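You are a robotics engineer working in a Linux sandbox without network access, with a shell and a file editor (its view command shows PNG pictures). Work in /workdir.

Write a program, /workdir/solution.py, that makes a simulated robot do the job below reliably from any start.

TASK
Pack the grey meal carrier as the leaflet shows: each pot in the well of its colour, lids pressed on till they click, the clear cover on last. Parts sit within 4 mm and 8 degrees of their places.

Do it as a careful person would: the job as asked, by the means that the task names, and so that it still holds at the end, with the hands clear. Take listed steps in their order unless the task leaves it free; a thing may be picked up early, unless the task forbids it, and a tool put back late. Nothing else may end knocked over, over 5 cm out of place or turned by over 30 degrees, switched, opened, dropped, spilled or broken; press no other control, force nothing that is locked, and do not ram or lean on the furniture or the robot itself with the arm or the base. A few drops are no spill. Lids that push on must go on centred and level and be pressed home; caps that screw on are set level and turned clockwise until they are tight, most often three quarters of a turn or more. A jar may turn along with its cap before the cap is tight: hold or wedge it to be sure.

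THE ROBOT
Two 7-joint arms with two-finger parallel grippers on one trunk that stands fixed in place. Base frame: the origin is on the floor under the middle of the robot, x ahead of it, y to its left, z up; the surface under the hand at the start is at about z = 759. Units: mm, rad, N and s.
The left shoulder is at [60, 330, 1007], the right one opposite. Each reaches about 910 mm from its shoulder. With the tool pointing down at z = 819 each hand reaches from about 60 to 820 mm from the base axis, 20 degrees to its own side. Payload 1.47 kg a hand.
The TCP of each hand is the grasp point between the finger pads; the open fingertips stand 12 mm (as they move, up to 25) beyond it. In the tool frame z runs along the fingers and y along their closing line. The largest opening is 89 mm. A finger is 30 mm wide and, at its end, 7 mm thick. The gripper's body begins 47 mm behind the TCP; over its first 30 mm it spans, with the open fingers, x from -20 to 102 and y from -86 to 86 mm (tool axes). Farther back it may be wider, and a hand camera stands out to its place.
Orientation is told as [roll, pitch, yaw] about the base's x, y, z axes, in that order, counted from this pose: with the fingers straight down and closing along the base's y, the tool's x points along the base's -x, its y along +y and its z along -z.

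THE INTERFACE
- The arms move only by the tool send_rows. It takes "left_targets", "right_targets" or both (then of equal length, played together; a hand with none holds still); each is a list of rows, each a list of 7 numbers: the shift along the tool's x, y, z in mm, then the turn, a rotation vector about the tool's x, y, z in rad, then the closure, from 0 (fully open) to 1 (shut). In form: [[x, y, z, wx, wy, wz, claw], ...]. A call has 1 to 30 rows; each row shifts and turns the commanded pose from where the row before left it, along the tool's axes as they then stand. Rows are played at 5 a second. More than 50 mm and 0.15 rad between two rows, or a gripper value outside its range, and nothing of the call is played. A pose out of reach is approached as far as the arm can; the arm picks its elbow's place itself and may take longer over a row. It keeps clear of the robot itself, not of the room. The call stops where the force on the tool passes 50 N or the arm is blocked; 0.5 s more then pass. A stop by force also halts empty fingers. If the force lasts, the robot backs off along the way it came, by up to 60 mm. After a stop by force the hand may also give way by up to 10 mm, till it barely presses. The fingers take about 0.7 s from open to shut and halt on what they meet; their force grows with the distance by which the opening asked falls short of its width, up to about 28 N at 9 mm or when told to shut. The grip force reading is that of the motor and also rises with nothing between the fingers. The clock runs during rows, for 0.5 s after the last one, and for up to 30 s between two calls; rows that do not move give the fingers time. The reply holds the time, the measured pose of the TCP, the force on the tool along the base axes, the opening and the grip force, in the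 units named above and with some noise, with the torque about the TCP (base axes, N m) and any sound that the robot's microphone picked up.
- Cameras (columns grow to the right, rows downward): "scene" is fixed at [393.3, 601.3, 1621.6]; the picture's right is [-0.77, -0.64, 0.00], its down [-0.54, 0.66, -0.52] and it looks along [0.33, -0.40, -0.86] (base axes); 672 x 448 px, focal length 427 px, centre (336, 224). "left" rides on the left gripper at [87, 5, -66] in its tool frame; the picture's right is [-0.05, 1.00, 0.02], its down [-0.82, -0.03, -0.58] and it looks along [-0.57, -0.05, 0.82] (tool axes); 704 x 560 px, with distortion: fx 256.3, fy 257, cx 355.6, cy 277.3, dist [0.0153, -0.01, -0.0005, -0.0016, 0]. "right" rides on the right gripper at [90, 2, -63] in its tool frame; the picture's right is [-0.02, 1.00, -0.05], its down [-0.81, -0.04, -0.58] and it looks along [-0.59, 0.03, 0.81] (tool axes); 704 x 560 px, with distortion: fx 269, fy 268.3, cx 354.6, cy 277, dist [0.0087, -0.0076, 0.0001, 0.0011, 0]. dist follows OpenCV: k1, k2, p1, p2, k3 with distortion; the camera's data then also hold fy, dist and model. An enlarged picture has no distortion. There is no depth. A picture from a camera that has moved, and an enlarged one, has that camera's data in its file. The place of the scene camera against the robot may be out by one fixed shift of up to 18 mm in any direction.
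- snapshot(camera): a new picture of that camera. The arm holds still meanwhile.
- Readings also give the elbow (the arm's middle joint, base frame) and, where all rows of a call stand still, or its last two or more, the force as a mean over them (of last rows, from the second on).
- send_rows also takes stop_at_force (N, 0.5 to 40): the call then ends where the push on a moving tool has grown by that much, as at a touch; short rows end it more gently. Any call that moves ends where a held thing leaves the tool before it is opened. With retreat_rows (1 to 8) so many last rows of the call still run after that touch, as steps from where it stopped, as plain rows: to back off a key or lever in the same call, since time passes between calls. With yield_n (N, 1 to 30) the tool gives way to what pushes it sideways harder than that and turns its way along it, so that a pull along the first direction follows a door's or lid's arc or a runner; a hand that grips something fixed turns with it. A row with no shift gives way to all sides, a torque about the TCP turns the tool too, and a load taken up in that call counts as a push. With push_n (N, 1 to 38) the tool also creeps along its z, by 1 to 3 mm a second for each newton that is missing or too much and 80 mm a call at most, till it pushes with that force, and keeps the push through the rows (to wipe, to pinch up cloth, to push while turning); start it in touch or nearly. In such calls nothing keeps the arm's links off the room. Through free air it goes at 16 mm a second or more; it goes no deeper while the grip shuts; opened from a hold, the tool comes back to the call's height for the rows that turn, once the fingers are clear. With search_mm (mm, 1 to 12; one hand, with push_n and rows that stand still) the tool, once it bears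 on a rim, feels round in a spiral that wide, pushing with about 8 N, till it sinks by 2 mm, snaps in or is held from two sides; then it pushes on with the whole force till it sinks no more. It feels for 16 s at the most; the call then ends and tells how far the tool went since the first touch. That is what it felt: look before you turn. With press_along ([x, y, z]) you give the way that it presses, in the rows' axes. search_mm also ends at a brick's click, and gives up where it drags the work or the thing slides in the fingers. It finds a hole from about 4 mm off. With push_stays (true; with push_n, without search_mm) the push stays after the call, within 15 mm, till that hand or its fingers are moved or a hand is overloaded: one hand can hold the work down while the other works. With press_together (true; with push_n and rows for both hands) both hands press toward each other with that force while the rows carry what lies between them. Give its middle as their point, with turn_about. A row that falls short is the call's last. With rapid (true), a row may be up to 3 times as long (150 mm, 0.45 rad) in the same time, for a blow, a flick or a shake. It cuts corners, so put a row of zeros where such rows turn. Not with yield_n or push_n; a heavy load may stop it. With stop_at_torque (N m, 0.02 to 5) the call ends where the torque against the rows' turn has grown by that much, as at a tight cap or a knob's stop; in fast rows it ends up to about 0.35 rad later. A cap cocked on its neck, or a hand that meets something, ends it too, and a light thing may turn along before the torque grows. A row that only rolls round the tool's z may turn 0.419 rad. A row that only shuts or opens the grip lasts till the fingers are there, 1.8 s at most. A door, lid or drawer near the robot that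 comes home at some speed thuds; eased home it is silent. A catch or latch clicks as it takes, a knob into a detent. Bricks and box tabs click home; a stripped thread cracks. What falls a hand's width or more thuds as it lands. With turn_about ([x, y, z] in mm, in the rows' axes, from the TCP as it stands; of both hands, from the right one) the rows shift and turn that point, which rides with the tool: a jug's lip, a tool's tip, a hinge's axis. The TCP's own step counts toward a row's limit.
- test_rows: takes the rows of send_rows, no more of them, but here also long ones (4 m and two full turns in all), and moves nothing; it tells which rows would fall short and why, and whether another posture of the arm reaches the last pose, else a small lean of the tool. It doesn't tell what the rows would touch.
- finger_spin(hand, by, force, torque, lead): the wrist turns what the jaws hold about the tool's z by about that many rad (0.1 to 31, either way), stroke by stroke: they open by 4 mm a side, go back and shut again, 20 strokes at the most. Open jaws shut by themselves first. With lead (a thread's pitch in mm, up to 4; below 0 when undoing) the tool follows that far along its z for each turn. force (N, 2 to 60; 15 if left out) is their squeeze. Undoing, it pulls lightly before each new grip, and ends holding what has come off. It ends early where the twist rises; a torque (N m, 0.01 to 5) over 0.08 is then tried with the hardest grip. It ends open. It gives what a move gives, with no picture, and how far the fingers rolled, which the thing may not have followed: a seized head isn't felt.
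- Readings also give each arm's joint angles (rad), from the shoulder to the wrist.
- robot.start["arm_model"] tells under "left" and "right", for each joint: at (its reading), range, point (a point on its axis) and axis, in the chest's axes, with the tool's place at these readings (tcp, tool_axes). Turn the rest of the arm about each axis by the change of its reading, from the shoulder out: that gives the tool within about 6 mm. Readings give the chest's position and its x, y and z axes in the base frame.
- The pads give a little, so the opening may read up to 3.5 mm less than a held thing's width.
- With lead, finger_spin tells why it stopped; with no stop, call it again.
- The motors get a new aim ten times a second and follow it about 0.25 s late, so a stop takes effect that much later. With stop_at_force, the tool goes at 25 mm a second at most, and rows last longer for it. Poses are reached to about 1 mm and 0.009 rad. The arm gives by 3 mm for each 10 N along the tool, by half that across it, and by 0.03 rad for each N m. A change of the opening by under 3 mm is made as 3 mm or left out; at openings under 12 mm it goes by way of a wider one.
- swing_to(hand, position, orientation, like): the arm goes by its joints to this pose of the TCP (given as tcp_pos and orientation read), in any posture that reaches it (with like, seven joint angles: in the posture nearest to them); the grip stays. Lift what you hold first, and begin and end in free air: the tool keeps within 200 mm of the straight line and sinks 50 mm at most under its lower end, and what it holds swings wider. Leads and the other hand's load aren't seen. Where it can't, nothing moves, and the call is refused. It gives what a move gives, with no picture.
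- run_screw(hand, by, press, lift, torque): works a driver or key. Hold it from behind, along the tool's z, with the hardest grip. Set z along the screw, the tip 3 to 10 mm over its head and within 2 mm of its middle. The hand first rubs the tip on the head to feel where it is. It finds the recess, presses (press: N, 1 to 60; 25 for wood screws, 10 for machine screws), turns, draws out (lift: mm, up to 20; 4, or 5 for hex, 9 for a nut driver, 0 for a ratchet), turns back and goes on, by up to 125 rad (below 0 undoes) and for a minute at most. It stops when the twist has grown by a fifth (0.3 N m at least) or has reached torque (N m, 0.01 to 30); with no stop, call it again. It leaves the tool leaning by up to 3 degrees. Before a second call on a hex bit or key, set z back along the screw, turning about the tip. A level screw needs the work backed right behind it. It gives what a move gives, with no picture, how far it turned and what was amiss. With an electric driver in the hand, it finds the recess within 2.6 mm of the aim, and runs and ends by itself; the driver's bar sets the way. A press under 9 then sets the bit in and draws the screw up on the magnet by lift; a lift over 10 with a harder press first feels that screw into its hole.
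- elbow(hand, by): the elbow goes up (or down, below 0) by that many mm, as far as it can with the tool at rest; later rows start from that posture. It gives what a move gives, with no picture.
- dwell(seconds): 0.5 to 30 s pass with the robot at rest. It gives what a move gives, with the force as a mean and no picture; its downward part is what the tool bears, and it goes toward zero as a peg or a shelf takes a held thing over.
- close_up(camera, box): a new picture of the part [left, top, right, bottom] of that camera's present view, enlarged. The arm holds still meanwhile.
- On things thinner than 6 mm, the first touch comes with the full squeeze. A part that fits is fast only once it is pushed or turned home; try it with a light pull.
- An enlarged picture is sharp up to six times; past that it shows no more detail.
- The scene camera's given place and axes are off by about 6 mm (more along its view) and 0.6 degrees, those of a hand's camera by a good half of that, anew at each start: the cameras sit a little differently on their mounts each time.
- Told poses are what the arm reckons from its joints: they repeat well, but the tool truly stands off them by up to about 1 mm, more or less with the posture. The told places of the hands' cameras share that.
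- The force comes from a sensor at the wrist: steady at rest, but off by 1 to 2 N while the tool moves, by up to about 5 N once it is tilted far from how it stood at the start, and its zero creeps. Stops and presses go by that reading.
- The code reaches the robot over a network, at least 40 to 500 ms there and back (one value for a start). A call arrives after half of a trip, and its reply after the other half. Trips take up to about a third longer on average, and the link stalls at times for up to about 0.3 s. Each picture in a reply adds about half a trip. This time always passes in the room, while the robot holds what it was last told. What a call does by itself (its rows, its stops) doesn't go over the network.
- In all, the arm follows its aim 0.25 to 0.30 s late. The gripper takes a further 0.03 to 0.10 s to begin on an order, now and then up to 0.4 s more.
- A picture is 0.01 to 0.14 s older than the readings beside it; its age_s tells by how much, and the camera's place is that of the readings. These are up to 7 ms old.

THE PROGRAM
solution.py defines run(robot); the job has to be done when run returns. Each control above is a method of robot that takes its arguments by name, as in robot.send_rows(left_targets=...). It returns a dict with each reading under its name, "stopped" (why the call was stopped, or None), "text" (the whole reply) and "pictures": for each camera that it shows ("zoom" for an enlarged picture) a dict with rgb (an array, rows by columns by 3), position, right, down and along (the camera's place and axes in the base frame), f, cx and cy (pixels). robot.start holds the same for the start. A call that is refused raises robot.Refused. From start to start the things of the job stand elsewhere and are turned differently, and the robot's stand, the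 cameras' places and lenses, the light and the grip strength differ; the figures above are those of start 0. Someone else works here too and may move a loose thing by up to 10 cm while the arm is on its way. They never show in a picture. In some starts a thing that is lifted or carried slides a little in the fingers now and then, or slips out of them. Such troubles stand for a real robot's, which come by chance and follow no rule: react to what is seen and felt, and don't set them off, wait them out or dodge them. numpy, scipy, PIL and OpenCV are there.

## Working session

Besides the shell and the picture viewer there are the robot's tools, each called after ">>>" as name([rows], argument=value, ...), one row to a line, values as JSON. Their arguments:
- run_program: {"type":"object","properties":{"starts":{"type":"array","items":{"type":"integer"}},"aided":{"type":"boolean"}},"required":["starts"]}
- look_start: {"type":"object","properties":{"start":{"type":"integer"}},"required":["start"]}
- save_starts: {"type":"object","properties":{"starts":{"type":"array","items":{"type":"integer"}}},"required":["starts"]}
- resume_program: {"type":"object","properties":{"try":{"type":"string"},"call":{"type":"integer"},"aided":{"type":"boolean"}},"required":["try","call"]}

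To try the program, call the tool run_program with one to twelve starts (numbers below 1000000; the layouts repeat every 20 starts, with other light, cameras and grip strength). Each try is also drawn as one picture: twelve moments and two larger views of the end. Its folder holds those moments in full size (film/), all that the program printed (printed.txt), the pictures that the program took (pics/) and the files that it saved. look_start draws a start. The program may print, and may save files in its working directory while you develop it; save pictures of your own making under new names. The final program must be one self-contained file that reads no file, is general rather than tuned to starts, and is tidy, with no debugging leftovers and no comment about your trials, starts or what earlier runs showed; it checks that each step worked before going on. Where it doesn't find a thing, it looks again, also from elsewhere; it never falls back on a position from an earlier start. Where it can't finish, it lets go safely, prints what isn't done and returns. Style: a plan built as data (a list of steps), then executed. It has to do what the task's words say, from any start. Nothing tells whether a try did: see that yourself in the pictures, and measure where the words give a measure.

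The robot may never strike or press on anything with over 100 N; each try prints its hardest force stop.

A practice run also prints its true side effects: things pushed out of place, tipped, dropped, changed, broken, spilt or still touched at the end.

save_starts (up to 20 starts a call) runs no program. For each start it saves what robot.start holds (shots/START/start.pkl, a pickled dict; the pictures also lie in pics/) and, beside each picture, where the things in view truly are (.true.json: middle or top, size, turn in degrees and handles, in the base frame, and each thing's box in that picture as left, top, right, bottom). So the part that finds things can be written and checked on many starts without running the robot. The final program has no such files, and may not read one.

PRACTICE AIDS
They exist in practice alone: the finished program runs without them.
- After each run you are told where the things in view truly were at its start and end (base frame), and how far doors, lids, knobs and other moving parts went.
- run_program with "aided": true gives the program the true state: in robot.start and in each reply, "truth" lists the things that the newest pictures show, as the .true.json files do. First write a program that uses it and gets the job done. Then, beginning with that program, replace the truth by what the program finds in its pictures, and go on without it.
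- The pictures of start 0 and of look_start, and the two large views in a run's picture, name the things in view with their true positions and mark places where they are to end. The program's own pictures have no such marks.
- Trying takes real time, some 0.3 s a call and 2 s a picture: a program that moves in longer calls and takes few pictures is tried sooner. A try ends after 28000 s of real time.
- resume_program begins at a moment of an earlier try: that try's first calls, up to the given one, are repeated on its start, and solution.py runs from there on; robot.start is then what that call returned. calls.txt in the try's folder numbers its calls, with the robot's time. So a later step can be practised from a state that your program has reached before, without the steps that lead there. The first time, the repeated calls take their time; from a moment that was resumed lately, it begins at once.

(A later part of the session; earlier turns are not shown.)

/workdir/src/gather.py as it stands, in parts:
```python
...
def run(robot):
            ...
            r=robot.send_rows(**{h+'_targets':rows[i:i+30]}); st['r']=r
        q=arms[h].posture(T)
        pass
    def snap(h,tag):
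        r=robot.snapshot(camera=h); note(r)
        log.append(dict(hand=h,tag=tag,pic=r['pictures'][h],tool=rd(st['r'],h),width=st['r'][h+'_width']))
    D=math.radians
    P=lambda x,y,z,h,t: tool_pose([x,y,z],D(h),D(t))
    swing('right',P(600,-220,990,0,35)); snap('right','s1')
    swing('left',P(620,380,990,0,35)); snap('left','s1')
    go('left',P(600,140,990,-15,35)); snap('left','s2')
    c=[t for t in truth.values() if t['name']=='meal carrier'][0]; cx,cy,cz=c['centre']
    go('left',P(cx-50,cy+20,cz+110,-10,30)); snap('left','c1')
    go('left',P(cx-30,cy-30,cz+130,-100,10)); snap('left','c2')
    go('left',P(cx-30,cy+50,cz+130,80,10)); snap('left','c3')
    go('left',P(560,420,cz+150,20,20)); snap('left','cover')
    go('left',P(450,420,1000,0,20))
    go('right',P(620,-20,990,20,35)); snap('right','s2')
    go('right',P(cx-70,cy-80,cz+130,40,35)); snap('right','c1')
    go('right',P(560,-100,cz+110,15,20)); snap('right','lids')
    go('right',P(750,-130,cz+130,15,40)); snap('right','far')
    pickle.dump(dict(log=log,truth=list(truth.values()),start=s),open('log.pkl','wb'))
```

View /workdir/tmp/a.png

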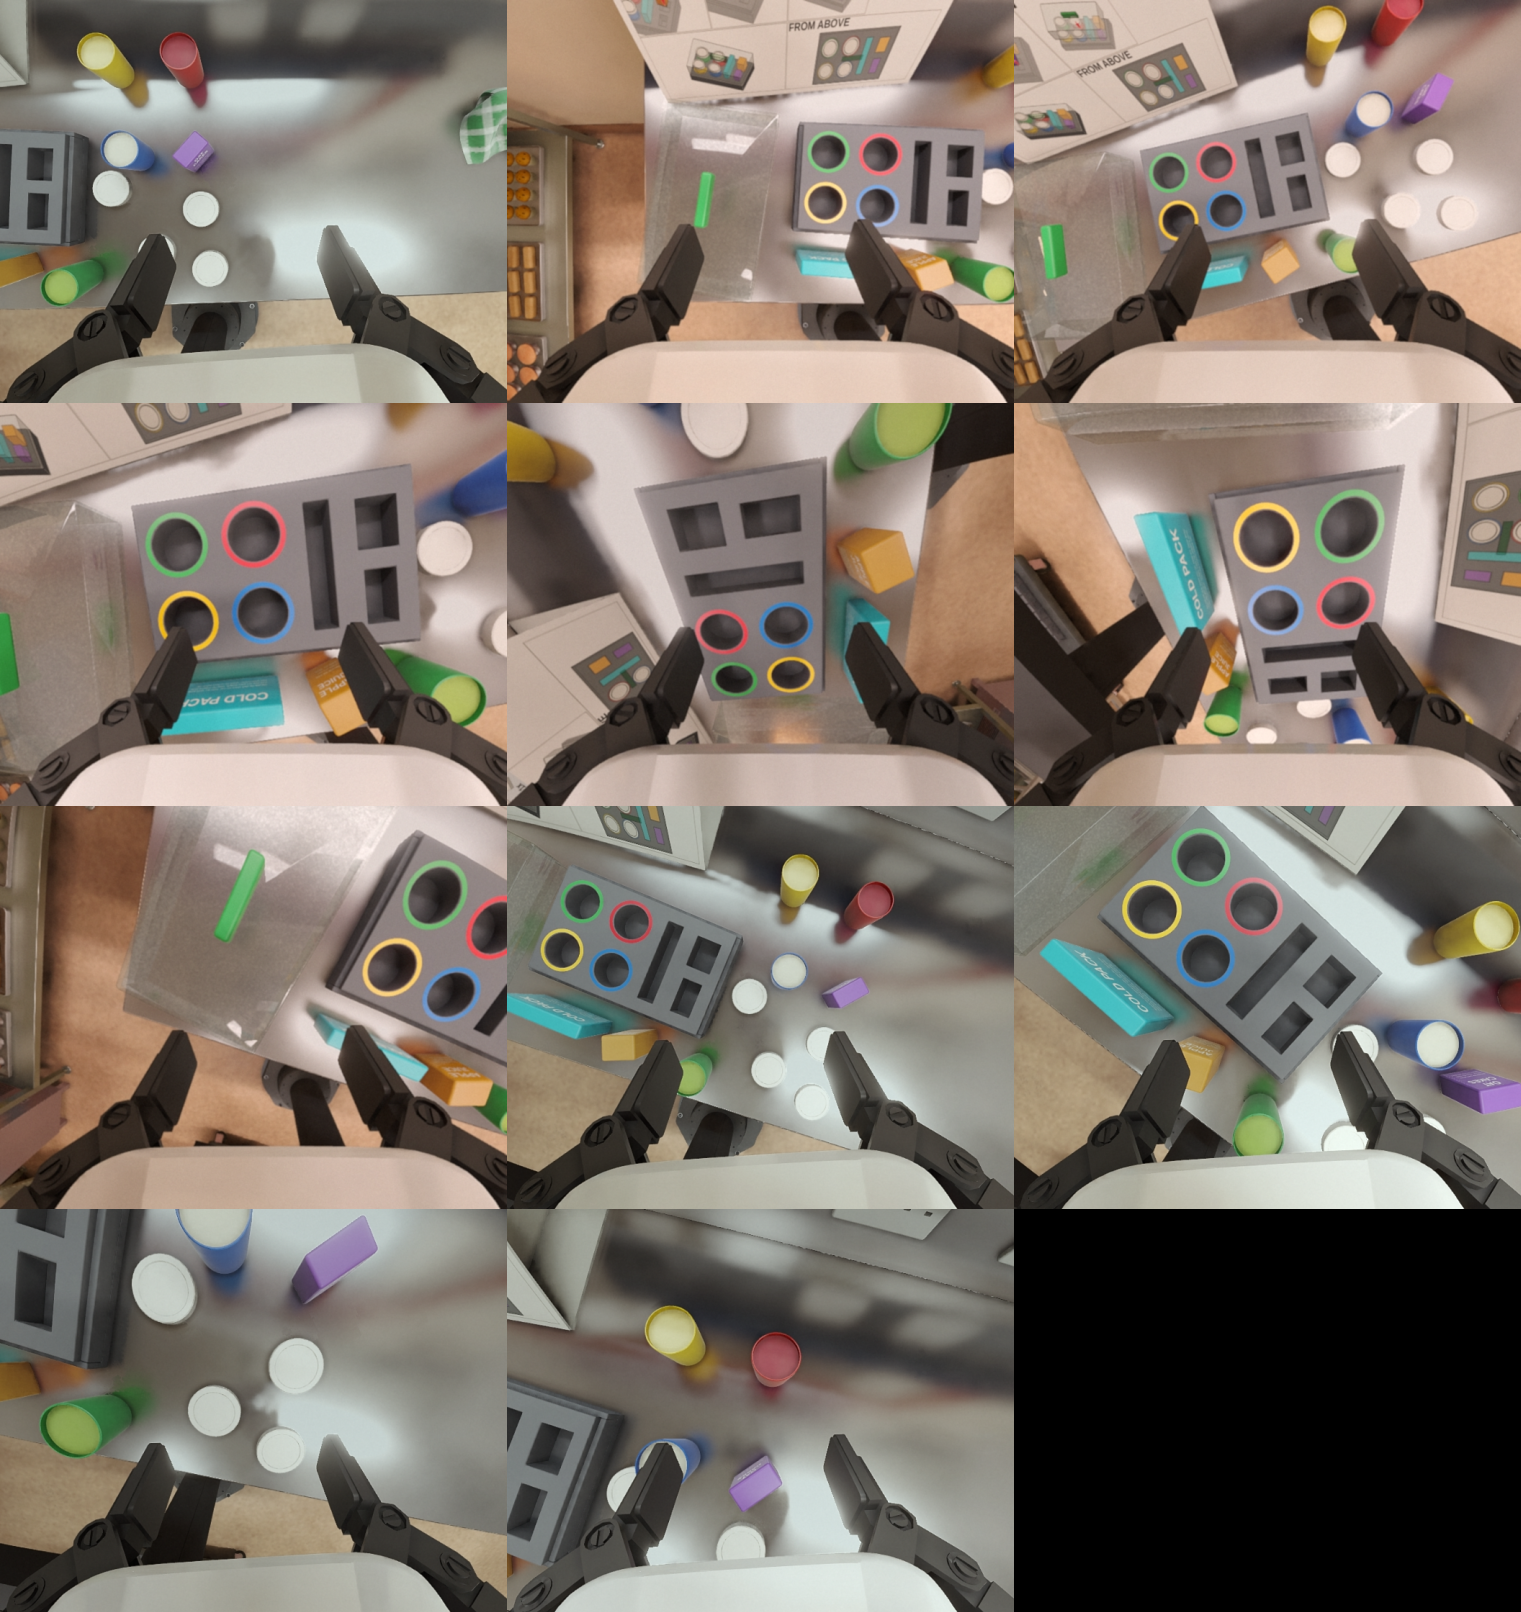

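```bash
cd /workdir; sed -i "s/P(600,-220,990,0,35)/P(590,-200,1000,0,35)/; s/P(620,380,990,0,35)/P(570,400,1000,0,35)/; s/P(600,140,990,-15,35)/P(560,140,1000,-15,35)/; s/P(620,-20,990,20,35)/P(620,-20,1000,20,35)/" src/gather.py; cat src/a_base.py src/gather.py > solution.py
```

```text
(no output)
```

>>> run_program(starts=[21,22,23,24,26,27,28,30,32,33,34,39], aided=true)

```text
start 21: the program ran to its end; ended at 34 s after 23 calls; force stops 0; side effects: none; picture: runs/006_start21/film.png
truly, at the start (base frame, mm): meal carrier middle [713.0, 114.0, 776.0], turned -96.0 degrees; portion pot middle [526.0, 12.0, 785.0], turned -91.0 degrees; portion pot middle [534.0, 86.0, 785.0], turned -107.0 degrees; portion pot middle [694.0, -148.0, 785.0], turned -91.0 degrees; portion pot middle [692.0, -256.0, 785.0], turned -94.0 degrees; cold pack middle [585.0, 197.0, 788.0], turned 3.0 degrees; apple juice brick middle [913.0, -164.0, 790.0], turned 58.0 degrees; oatcake packet middle [863.0, -104.0, 783.0], turned -137.0 degrees; carrier cover middle [699.0, 380.0, 795.0], turned -10.0 degrees; portion lid middle [573.0, -74.0, 762.0], turned -65.0 degrees; portion lid middle [547.0, -229.0, 762.0], turned -119.0 degrees; portion lid middle [664.0, -83.0, 762.0], turned -76.0 degrees; portion lid middle [625.0, -208.0, 762.0], turned -110.0 degrees
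truly, at the end (base frame, mm): meal carrier middle [713.0, 114.0, 776.0], turned -96.0 degrees; portion pot middle [526.0, 12.0, 785.0], turned -91.0 degrees; portion pot middle [534.0, 86.0, 785.0], turned -107.0 degrees; portion pot middle [694.0, -148.0, 785.0], turned -91.0 degrees; portion pot middle [692.0, -256.0, 785.0], turned -94.0 degrees; cold pack middle [585.0, 197.0, 788.0], turned 3.0 degrees; apple juice brick middle [913.0, -164.0, 790.0], turned 58.0 degrees; oatcake packet middle [863.0, -104.0, 783.0], turned -137.0 degrees; carrier cover middle [699.0, 380.0, 795.0], turned -10.0 degrees; portion lid middle [573.0, -74.0, 762.0], turned -65.0 degrees; portion lid middle [547.0, -229.0, 762.0], turned -119.0 degrees; portion lid middle [664.0, -83.0, 762.0], turned -76.0 degrees; portion lid middle [625.0, -208.0, 762.0], turned -110.0 degrees; leaflet middle [958.0, 214.0, 890.0], turned -102.0 degrees

start 22: the program ran to its end; ended at 32 s after 23 calls; force stops 0; side effects: none; picture: runs/006_start22/film.png
truly, at the start (base frame, mm): meal carrier middle [700.0, 137.0, 773.0], turned -82.0 degrees; portion pot middle [521.0, 18.0, 782.0], turned -93.0 degrees; portion pot middle [881.0, -142.0, 782.0], turned -116.0 degrees; portion pot middle [849.0, -213.0, 782.0], turned -81.0 degrees; portion pot middle [711.0, -85.0, 782.0], turned -60.0 degrees; cold pack middle [554.0, 228.0, 785.0], turned 12.0 degrees; apple juice brick middle [565.0, 107.0, 787.0], turned 19.0 degrees; oatcake packet middle [717.0, -231.0, 780.0], turned -109.0 degrees; carrier cover middle [719.0, 406.0, 792.0], turned -6.0 degrees; portion lid middle [534.0, -58.0, 760.0], turned -108.0 degrees; portion lid middle [514.0, -212.0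, 760.0], turned -74.0 degrees; portion lid middle [612.0, -67.0, 760.0], turned -121.0 degrees; portion lid middle [639.0, -192.0, 760.0], turned -65.0 degrees
truly, at the end (base frame, mm): meal carrier middle [700.0, 137.0, 773.0], turned -82.0 degrees; portion pot middle [521.0, 18.0, 782.0], turned -93.0 degrees; portion pot middle [881.0, -142.0, 782.0], turned -116.0 degrees; portion pot middle [849.0, -213.0, 782.0], turned -81.0 degrees; portion pot middle [711.0, -85.0, 782.0], turned -60.0 degrees; cold pack middle [554.0, 228.0, 785.0], turned 12.0 degrees; apple juice brick middle [565.0, 107.0, 787.0], turned 19.0 degrees; oatcake packet middle [717.0, -231.0, 780.0], turned -109.0 degrees; carrier cover middle [719.0, 406.0, 792.0], turned -6.0 degrees; portion lid middle [534.0, -58.0, 760.0], turned -108.0 degrees; portion lid middle [514.0, -212.0, 760.0], turned -74.0 degrees; portion lid middle [612.0, -67.0, 760.0], turned -121.0 degrees; portion lid middle [639.0, -192.0, 760.0], turned -65.0 degrees; leaflet middle [957.0, 247.0, 887.0], turned -99.0 degrees

start 23: the program ran to its end; ended at 37 s after 23 calls; force stops 0; side effects: none; picture: runs/006_start23/film.png
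truly, at the start (base frame, mm): meal carrier middle [694.0, 196.0, 782.0], turned -91.0 degrees; portion pot middle [717.0, -51.0, 790.0], turned -92.0 degrees; portion pot middle [835.0, -141.0, 790.0], turned -117.0 degrees; portion pot middle [837.0, -49.0, 790.0], turned -104.0 degrees; portion pot middle [684.0, -146.0, 790.0], turned -104.0 degrees; cold pack middle [526.0, 262.0, 793.0], turned 28.0 degrees; apple juice brick middle [562.0, 138.0, 795.0], turned -16.0 degrees; oatcake packet middle [505.0, 56.0, 788.0], turned 14.0 degrees; carrier cover middle [658.0, 471.0, 800.0], turned -8.0 degrees; portion lid middle [553.0, -9.0, 768.0], turned -94.0 degrees; portion lid middle [526.0, -106.0, 768.0], turned -100.0 degrees; portion lid middle [634.0, -40.0, 768.0], turned -98.0 degrees; portion lid middle [622.0, -116.0, 768.0], turned -83.0 degrees
truly, at the end (base frame, mm): meal carrier middle [694.0, 196.0, 782.0], turned -91.0 degrees; portion pot middle [717.0, -51.0, 790.0], turned -92.0 degrees; portion pot middle [835.0, -141.0, 790.0], turned -117.0 degrees; portion pot middle [837.0, -49.0, 790.0], turned -104.0 degrees; portion pot middle [684.0, -146.0, 790.0], turned -104.0 degrees; cold pack middle [526.0, 262.0, 793.0], turned 28.0 degrees; apple juice brick middle [562.0, 138.0, 795.0], turned -16.0 degrees; oatcake packet middle [505.0, 56.0, 788.0], turned 14.0 degrees; carrier cover middle [658.0, 471.0, 800.0], turned -8.0 degrees; portion lid middle [553.0, -9.0, 768.0], turned -94.0 degrees; portion lid middle [526.0, -106.0, 768.0], turned -100.0 degrees; portion lid middle [634.0, -40.0, 768.0], turned -98.0 degrees; portion lid middle [622.0, -116.0, 768.0], turned -83.0 degrees

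start 24: the program ran to its end; ended at 36 s after 23 calls; force stops 0; side effects: none; picture: runs/006_start24/film.png
truly, at the start (base frame, mm): meal carrier middle [686.0, 134.0, 777.0], turned -99.0 degrees; portion pot middle [684.0, -239.0, 786.0], turned -98.0 degrees; portion pot middle [518.0, 27.0, 786.0], turned -96.0 degrees; portion pot middle [865.0, -141.0, 786.0], turned -68.0 degrees; portion pot middle [524.0, 128.0, 786.0], turned -113.0 degrees; cold pack middle [572.0, 234.0, 789.0], turned -20.0 degrees; apple juice brick middle [716.0, -65.0, 791.0], turned -39.0 degrees; oatcake packet middle [792.0, -187.0, 784.0], turned -31.0 degrees; carrier cover middle [688.0, 428.0, 795.0], turned -12.0 degrees; portion lid middle [537.0, -99.0, 764.0], turned -107.0 degrees; portion lid middle [523.0, -207.0, 764.0], turned -108.0 degrees; portion lid middle [604.0, -52.0, 764.0], turned -121.0 degrees; portion lid middle [624.0, -171.0, 764.0], turned -107.0 degrees
truly, at the end (base frame, mm): meal carrier middle [686.0, 134.0, 777.0], turned -99.0 degrees; portion pot middle [684.0, -239.0, 786.0], turned -98.0 degrees; portion pot middle [518.0, 27.0, 786.0], turned -96.0 degrees; portion pot middle [865.0, -141.0, 786.0], turned -68.0 degrees; portion pot middle [524.0, 128.0, 786.0], turned -113.0 degrees; cold pack middle [572.0, 234.0, 789.0], turned -20.0 degrees; apple juice brick middle [716.0, -65.0, 791.0], turned -39.0 degrees; oatcake packet middle [792.0, -187.0, 784.0], turned -31.0 degrees; carrier cover middle [688.0, 428.0, 795.0], turned -12.0 degrees; portion lid middle [537.0, -99.0, 764.0], turned -107.0 degrees; portion lid middle [523.0, -207.0, 764.0], turned -108.0 degrees; portion lid middle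 [604.0, -52.0, 764.0], turned -121.0 degrees; portion lid middle [624.0, -171.0, 764.0], turned -107.0 degrees; leaflet middle [954.0, 235.0, 891.0], turned -96.0 degrees

start 26: the program ran to its end; ended at 40 s after 23 calls; force stops 0; side effects: none; picture: runs/006_start26/film.png
truly, at the start (base frame, mm): meal carrier middle [731.0, 140.0, 779.0], turned -83.0 degrees; portion pot middle [764.0, -182.0, 788.0], turned -87.0 degrees; portion pot middle [856.0, -23.0, 788.0], turned -62.0 degrees; portion pot middle [573.0, 24.0, 788.0], turned -95.0 degrees; portion pot middle [731.0, -113.0, 788.0], turned -114.0 degrees; cold pack middle [592.0, 241.0, 790.0], turned -19.0 degrees; apple juice brick middle [613.0, 94.0, 792.0], turned 2.0 degrees; oatcake packet middle [820.0, -263.0, 786.0], turned -100.0 degrees; carrier cover middle [725.0, 401.0, 797.0], turned -7.0 degrees; portion lid middle [582.0, -133.0, 766.0], turned -119.0 degrees; portion lid middle [554.0, -234.0, 766.0], turned -98.0 degrees; portion lid middle [627.0, -52.0, 766.0], turned -93.0 degrees; portion lid middle [642.0, -199.0, 766.0], turned -103.0 degrees
truly, at the end (base frame, mm): meal carrier middle [731.0, 140.0, 779.0], turned -83.0 degrees; portion pot middle [764.0, -182.0, 788.0], turned -87.0 degrees; portion pot middle [856.0, -23.0, 788.0], turned -62.0 degrees; portion pot middle [573.0, 24.0, 788.0], turned -95.0 degrees; portion pot middle [731.0, -113.0, 788.0], turned -114.0 degrees; cold pack middle [592.0, 241.0, 790.0], turned -19.0 degrees; apple juice brick middle [613.0, 94.0, 792.0], turned 2.0 degrees; oatcake packet middle [820.0, -263.0, 786.0], turned -100.0 degrees; carrier cover middle [725.0, 401.0, 797.0], turned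 -7.0 degrees; portion lid middle [582.0, -133.0, 766.0], turned -119.0 degrees; portion lid middle [554.0, -234.0, 766.0], turned -98.0 degrees; portion lid middle [627.0, -52.0, 766.0], turned -93.0 degrees; portion lid middle [642.0, -199.0, 766.0], turned -103.0 degrees; leaflet middle [971.0, 243.0, 894.0], turned -97.0 degrees

start 27: the program ran to its end; ended at 34 s after 23 calls; force stops 0; side effects: none; picture: runs/006_start27/film.png
truly, at the start (base frame, mm): meal carrier middle [712.0, 171.0, 776.0], turned -109.0 degrees; portion pot middle [870.0, -174.0, 784.0], turned -109.0 degrees; portion pot middle [535.0, 144.0, 784.0], turned -109.0 degrees; portion pot middle [543.0, 7.0, 784.0], turned -78.0 degrees; portion pot middle [866.0, -81.0, 784.0], turned -139.0 degrees; cold pack middle [591.0, 237.0, 787.0], turned -11.0 degrees; apple juice brick middle [715.0, -86.0, 789.0], turned -15.0 degrees; oatcake packet middle [733.0, -237.0, 782.0], turned -41.0 degrees; carrier cover middle [708.0, 457.0, 793.0], turned -7.0 degrees; portion lid middle [560.0, -69.0, 763.0], turned -73.0 degrees; portion lid middle [550.0, -139.0, 763.0], turned -109.0 degrees; portion lid middle [652.0, -82.0, 763.0], turned -105.0 degrees; portion lid middle [639.0, -166.0, 763.0], turned -81.0 degrees
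truly, at the end (base frame, mm): meal carrier middle [712.0, 171.0, 776.0], turned -109.0 degrees; portion pot middle [870.0, -174.0, 784.0], turned -109.0 degrees; portion pot middle [535.0, 144.0, 784.0], turned -109.0 degrees; portion pot middle [543.0, 7.0, 784.0], turned -78.0 degrees; portion pot middle [866.0, -81.0, 784.0], turned -139.0 degrees; cold pack middle [591.0, 237.0, 787.0], turned -11.0 degrees; apple juice brick middle [715.0, -86.0, 789.0], turned -15.0 degrees; oatcake packet middle [733.0, -237.0, 782.0], turned -41.0 degrees; carrier cover middle [708.0, 457.0, 793.0], turned -7.0 degrees; portion lid middle [560.0, -69.0, 763.0], turned -73.0 degrees; portion lid middle [550.0, -139.0, 763.0], turned -109.0 degrees; portion lid middle [652.0, -82.0, 763.0], turned -105.0 degrees; portion lid middle [639.0, -166.0, 763.0], turned -81.0 degrees; leaflet middle [955.0, 248.0, 890.0], turned -97.0 degrees

start 28: the program ran to its end; ended at 34 s after 23 calls; force stops 0; side effects: none; picture: runs/006_start28/film.png
truly, at the start (base frame, mm): meal carrier middle [665.0, 272.0, 774.0], turned -88.0 degrees; portion pot middle [711.0, -100.0, 782.0], turned -68.0 degrees; portion pot middle [720.0, 29.0, 782.0], turned -73.0 degrees; portion pot middle [518.0, 183.0, 782.0], turned -75.0 degrees; portion pot middle [528.0, 107.0, 782.0], turned -90.0 degrees; cold pack middle [537.0, 330.0, 785.0], turned 8.0 degrees; apple juice brick middle [870.0, -41.0, 787.0], turned 98.0 degrees; oatcake packet middle [842.0, 103.0, 781.0], turned 72.0 degrees; carrier cover middle [593.0, 552.0, 792.0], turned 12.0 degrees; portion lid middle [575.0, 29.0, 761.0], turned -75.0 degrees; portion lid middle [536.0, -87.0, 761.0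], turned -83.0 degrees; portion lid middle [650.0, 25.0, 761.0], turned -83.0 degrees; portion lid middle [643.0, -53.0, 761.0], turned -92.0 degrees
truly, at the end (base frame, mm): meal carrier middle [665.0, 272.0, 774.0], turned -88.0 degrees; portion pot middle [711.0, -100.0, 782.0], turned -68.0 degrees; portion pot middle [720.0, 29.0, 782.0], turned -73.0 degrees; portion pot middle [518.0, 183.0, 782.0], turned -75.0 degrees; portion pot middle [528.0, 107.0, 782.0], turned -90.0 degrees; cold pack middle [537.0, 330.0, 785.0], turned 8.0 degrees; apple juice brick middle [870.0, -41.0, 787.0], turned 98.0 degrees; oatcake packet middle [842.0, 103.0, 781.0], turned 72.0 degrees; carrier cover middle [593.0, 552.0, 792.0], turned 12.0 degrees; portion lid middle [575.0, 29.0, 761.0], turned -75.0 degrees; portion lid middle [536.0, -87.0, 761.0], turned -83.0 degrees; portion lid middle [650.0, 25.0, 761.0], turned -83.0 degrees; portion lid middle [643.0, -53.0, 761.0], turned -92.0 degrees

start 30: the program ran to its end; ended at 40 s after 23 calls; force stops 0; side effects: none; picture: runs/006_start30/film.png
truly, at the start (base frame, mm): meal carrier middle [680.0, 210.0, 786.0], turned -94.0 degrees; portion pot middle [722.0, 10.0, 794.0], turned -96.0 degrees; portion pot middle [883.0, -88.0, 794.0], turned -71.0 degrees; portion pot middle [691.0, -131.0, 794.0], turned -130.0 degrees; portion pot middle [823.0, -22.0, 794.0], turned -71.0 degrees; cold pack middle [552.0, 260.0, 797.0], turned 21.0 degrees; apple juice brick middle [541.0, 144.0, 799.0], turned 16.0 degrees; oatcake packet middle [542.0, 71.0, 792.0], turned 8.0 degrees; carrier cover middle [627.0, 498.0, 803.0], turned 12.0 degrees; portion lid middle [532.0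, -35.0, 773.0], turned -105.0 degrees; portion lid middle [592.0, -149.0, 773.0], turned -63.0 degrees; portion lid middle [598.0, -1.0, 773.0], turned -71.0 degrees; portion lid middle [629.0, -88.0, 773.0], turned -106.0 degrees
truly, at the end (base frame, mm): meal carrier middle [680.0, 210.0, 786.0], turned -94.0 degrees; portion pot middle [722.0, 10.0, 794.0], turned -96.0 degrees; portion pot middle [883.0, -88.0, 794.0], turned -71.0 degrees; portion pot middle [691.0, -131.0, 794.0], turned -130.0 degrees; portion pot middle [823.0, -22.0, 794.0], turned -71.0 degrees; cold pack middle [552.0, 260.0, 797.0], turned 21.0 degrees; apple juice brick middle [541.0, 144.0, 799.0], turned 16.0 degrees; oatcake packet middle [542.0, 71.0, 792.0], turned 8.0 degrees; carrier cover middle [627.0, 498.0, 803.0], turned 12.0 degrees; portion lid middle [629.0, -88.0, 773.0], turned -106.0 degrees

start 32: the program ran to its end; ended at 35 s after 23 calls; force stops 0; side effects: none; picture: runs/006_start32/film.png
truly, at the start (base frame, mm): meal carrier middle [714.0, 180.0, 786.0], turned -99.0 degrees; portion pot middle [870.0, -87.0, 795.0], turned -111.0 degrees; portion pot middle [720.0, -167.0, 795.0], turned -85.0 degrees; portion pot middle [716.0, -50.0, 795.0], turned -74.0 degrees; portion pot middle [824.0, -11.0, 795.0], turned -89.0 degrees; cold pack middle [556.0, 243.0, 798.0], turned 38.0 degrees; apple juice brick middle [520.0, 149.0, 800.0], turned 6.0 degrees; oatcake packet middle [533.0, 70.0, 793.0], turned -18.0 degrees; carrier cover middle [699.0, 474.0, 805.0], turned -4.0 degrees; portion lid middle [561.0, -42.0, 773.0], turned -82.0 degrees; portion lid middle [555.0, -172.0, 773.0], turned -132.0 degrees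; portion lid middle [622.0, -61.0, 773.0], turned -97.0 degrees; portion lid middle [637.0, -152.0, 773.0], turned -98.0 degrees
truly, at the end (base frame, mm): meal carrier middle [714.0, 180.0, 786.0], turned -99.0 degrees; portion pot middle [870.0, -87.0, 795.0], turned -111.0 degrees; portion pot middle [720.0, -167.0, 795.0], turned -85.0 degrees; portion pot middle [716.0, -50.0, 795.0], turned -74.0 degrees; portion pot middle [824.0, -11.0, 795.0], turned -89.0 degrees; cold pack middle [556.0, 243.0, 798.0], turned 38.0 degrees; apple juice brick middle [520.0, 149.0, 800.0], turned 6.0 degrees; oatcake packet middle [533.0, 70.0, 793.0], turned -18.0 degrees; carrier cover middle [699.0, 474.0, 805.0], turned -4.0 degrees; portion lid middle [561.0, -42.0, 773.0], turned -82.0 degrees; portion lid middle [555.0, -172.0, 773.0], turned -132.0 degrees; portion lid middle [622.0, -61.0, 773.0], turned -97.0 degrees; portion lid middle [637.0, -152.0, 773.0], turned -98.0 degrees

start 33: the program ran to its end; ended at 34 s after 23 calls; force stops 0; side effects: none; picture: runs/006_start33/film.png
truly, at the start (base frame, mm): meal carrier middle [732.0, 134.0, 786.0], turned -98.0 degrees; portion pot middle [809.0, -91.0, 795.0], turned -85.0 degrees; portion pot middle [932.0, -210.0, 795.0], turned -107.0 degrees; portion pot middle [688.0, -209.0, 795.0], turned -112.0 degrees; portion pot middle [551.0, 15.0, 795.0], turned -91.0 degrees; cold pack middle [603.0, 220.0, 798.0], turned -7.0 degrees; apple juice brick middle [593.0, 94.0, 799.0], turned -16.0 degrees; oatcake packet middle [747.0, -60.0, 793.0], turned -119.0 degrees; carrier cover middle [715.0, 410.0, 804.0], turned 9.0 degrees; portion lid middle [588.0, -96.0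, 773.0], turned -74.0 degrees; portion lid middle [554.0, -184.0, 773.0], turned -98.0 degrees; portion lid middle [668.0, -118.0, 773.0], turned -59.0 degrees; portion lid middle [633.0, -166.0, 773.0], turned -97.0 degrees
truly, at the end (base frame, mm): meal carrier middle [732.0, 134.0, 786.0], turned -98.0 degrees; portion pot middle [809.0, -91.0, 795.0], turned -85.0 degrees; portion pot middle [932.0, -210.0, 795.0], turned -107.0 degrees; portion pot middle [688.0, -209.0, 795.0], turned -112.0 degrees; portion pot middle [551.0, 15.0, 795.0], turned -91.0 degrees; cold pack middle [603.0, 220.0, 798.0], turned -7.0 degrees; apple juice brick middle [593.0, 94.0, 799.0], turned -16.0 degrees; oatcake packet middle [747.0, -60.0, 793.0], turned -119.0 degrees; carrier cover middle [715.0, 410.0, 804.0], turned 9.0 degrees; portion lid middle [588.0, -96.0, 773.0], turned -74.0 degrees; portion lid middle [554.0, -184.0, 773.0], turned -98.0 degrees; portion lid middle [668.0, -118.0, 773.0], turned -59.0 degrees; portion lid middle [633.0, -166.0, 773.0], turned -97.0 degrees; leaflet middle [957.0, 245.0, 901.0], turned -97.0 degrees

start 34: the program ran to its end; ended at 37 s after 23 calls; force stops 0; side effects: none; picture: runs/006_start34/film.png
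truly, at the start (base frame, mm): meal carrier middle [715.0, 91.0, 779.0], turned -80.0 degrees; portion pot middle [822.0, -72.0, 787.0], turned -116.0 degrees; portion pot middle [742.0, -292.0, 787.0], turned -135.0 degrees; portion pot middle [539.0, -17.0, 787.0], turned -112.0 degrees; portion pot middle [853.0, -172.0, 787.0], turned -117.0 degrees; cold pack middle [572.0, 197.0, 790.0], turned 5.0 degrees; apple juice brick middle [552.0, 57.0, 792.0], turned -7.0 degrees; oatcake packet middle [661.0, -270.0, 785.0], turned -90.0 degrees; carrier cover middle [710.0, 384.0, 796.0], turned -22.0 degrees; portion lid middle [575.0, -96.0, 766.0], turned -89.0 degrees; portion lid middle [553.0, -227.0, 766.0], turned -92.0 degrees; portion lid middle [634.0, -117.0, 766.0], turned -105.0 degrees; portion lid middle [718.0, -212.0, 766.0], turned -106.0 degrees
truly, at the end (base frame, mm): meal carrier middle [715.0, 91.0, 779.0], turned -80.0 degrees; portion pot middle [822.0, -72.0, 787.0], turned -116.0 degrees; portion pot middle [742.0, -292.0, 787.0], turned -135.0 degrees; portion pot middle [539.0, -17.0, 787.0], turned -112.0 degrees; portion pot middle [853.0, -172.0, 787.0], turned -117.0 degrees; cold pack middle [572.0, 197.0, 790.0], turned 5.0 degrees; apple juice brick middle [552.0, 57.0, 792.0], turned -7.0 degrees; oatcake packet middle [661.0, -270.0, 785.0], turned -90.0 degrees; carrier cover middle [710.0, 384.0, 796.0], turned -22.0 degrees; portion lid middle [575.0, -96.0, 766.0], turned -89.0 degrees; portion lid middle [634.0, -117.0, 766.0], turned -105.0 degrees; portion lid middle [718.0, -212.0, 766.0], turned -106.0 degrees; leaflet middle [990.0, 212.0, 893.0], turned -97.0 degrees

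start 39: the program ran to its end; ended at 40 s after 23 calls; force stops 0; side effects: none; picture: runs/006_start39/film.png
truly, at the start (base frame, mm): meal carrier middle [725.0, 150.0, 772.0], turned -89.0 degrees; portion pot middle [867.0, -104.0, 781.0], turned -107.0 degrees; portion pot middle [724.0, -68.0, 781.0], turned -85.0 degrees; portion pot middle [700.0, -203.0, 781.0], turned -83.0 degrees; portion pot middle [874.0, -201.0, 781.0], turned -124.0 degrees; cold pack middle [555.0, 239.0, 784.0], turned -11.0 degrees; apple juice brick middle [599.0, 130.0, 786.0], turned -11.0 degrees; oatcake packet middle [544.0, 29.0, 779.0], turned -13.0 degrees; carrier cover middle [704.0, 431.0, 791.0], turned 8.0 degrees; portion lid middle [583.0, -45.0, 758.0], turned -96.0 degrees; portion lid middle [566.0, -151.0, 758.0], turned -99.0 degrees; portion lid middle [776.0, -28.0, 758.0], turned -93.0 degrees; portion lid middle [667.0, -117.0, 758.0], turned -71.0 degrees
truly, at the end (base frame, mm): meal carrier middle [725.0, 150.0, 772.0], turned -89.0 degrees; portion pot middle [867.0, -104.0, 781.0], turned -107.0 degrees; portion pot middle [724.0, -68.0, 781.0], turned -85.0 degrees; portion pot middle [700.0, -203.0, 781.0], turned -83.0 degrees; portion pot middle [874.0, -201.0, 781.0], turned -124.0 degrees; cold pack middle [555.0, 239.0, 784.0], turned -11.0 degrees; apple juice brick middle [599.0, 130.0, 786.0], turned -11.0 degrees; oatcake packet middle [544.0, 29.0, 779.0], turned -13.0 degrees; carrier cover middle [704.0, 431.0, 791.0], turned 8.0 degrees; portion lid middle [583.0, -45.0, 758.0], turned -96.0 degrees; portion lid middle [566.0, -151.0, 758.0], turned -99.0 degrees; portion lid middle [776.0,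 -28.0, 758.0], turned -93.0 degrees; portion lid middle [667.0, -117.0, 758.0], turned -71.0 degrees; leaflet middle [977.0, 189.0, 886.0], turned -95.0 degrees
```

```bash
cd /workdir; ls runs
```

```text
002_start0
003_start0
005_start0
006_start21
006_start22
006_start23
006_start24
006_start26
006_start27
006_start28
006_start30
006_start32
006_start33
006_start34
006_start39
```

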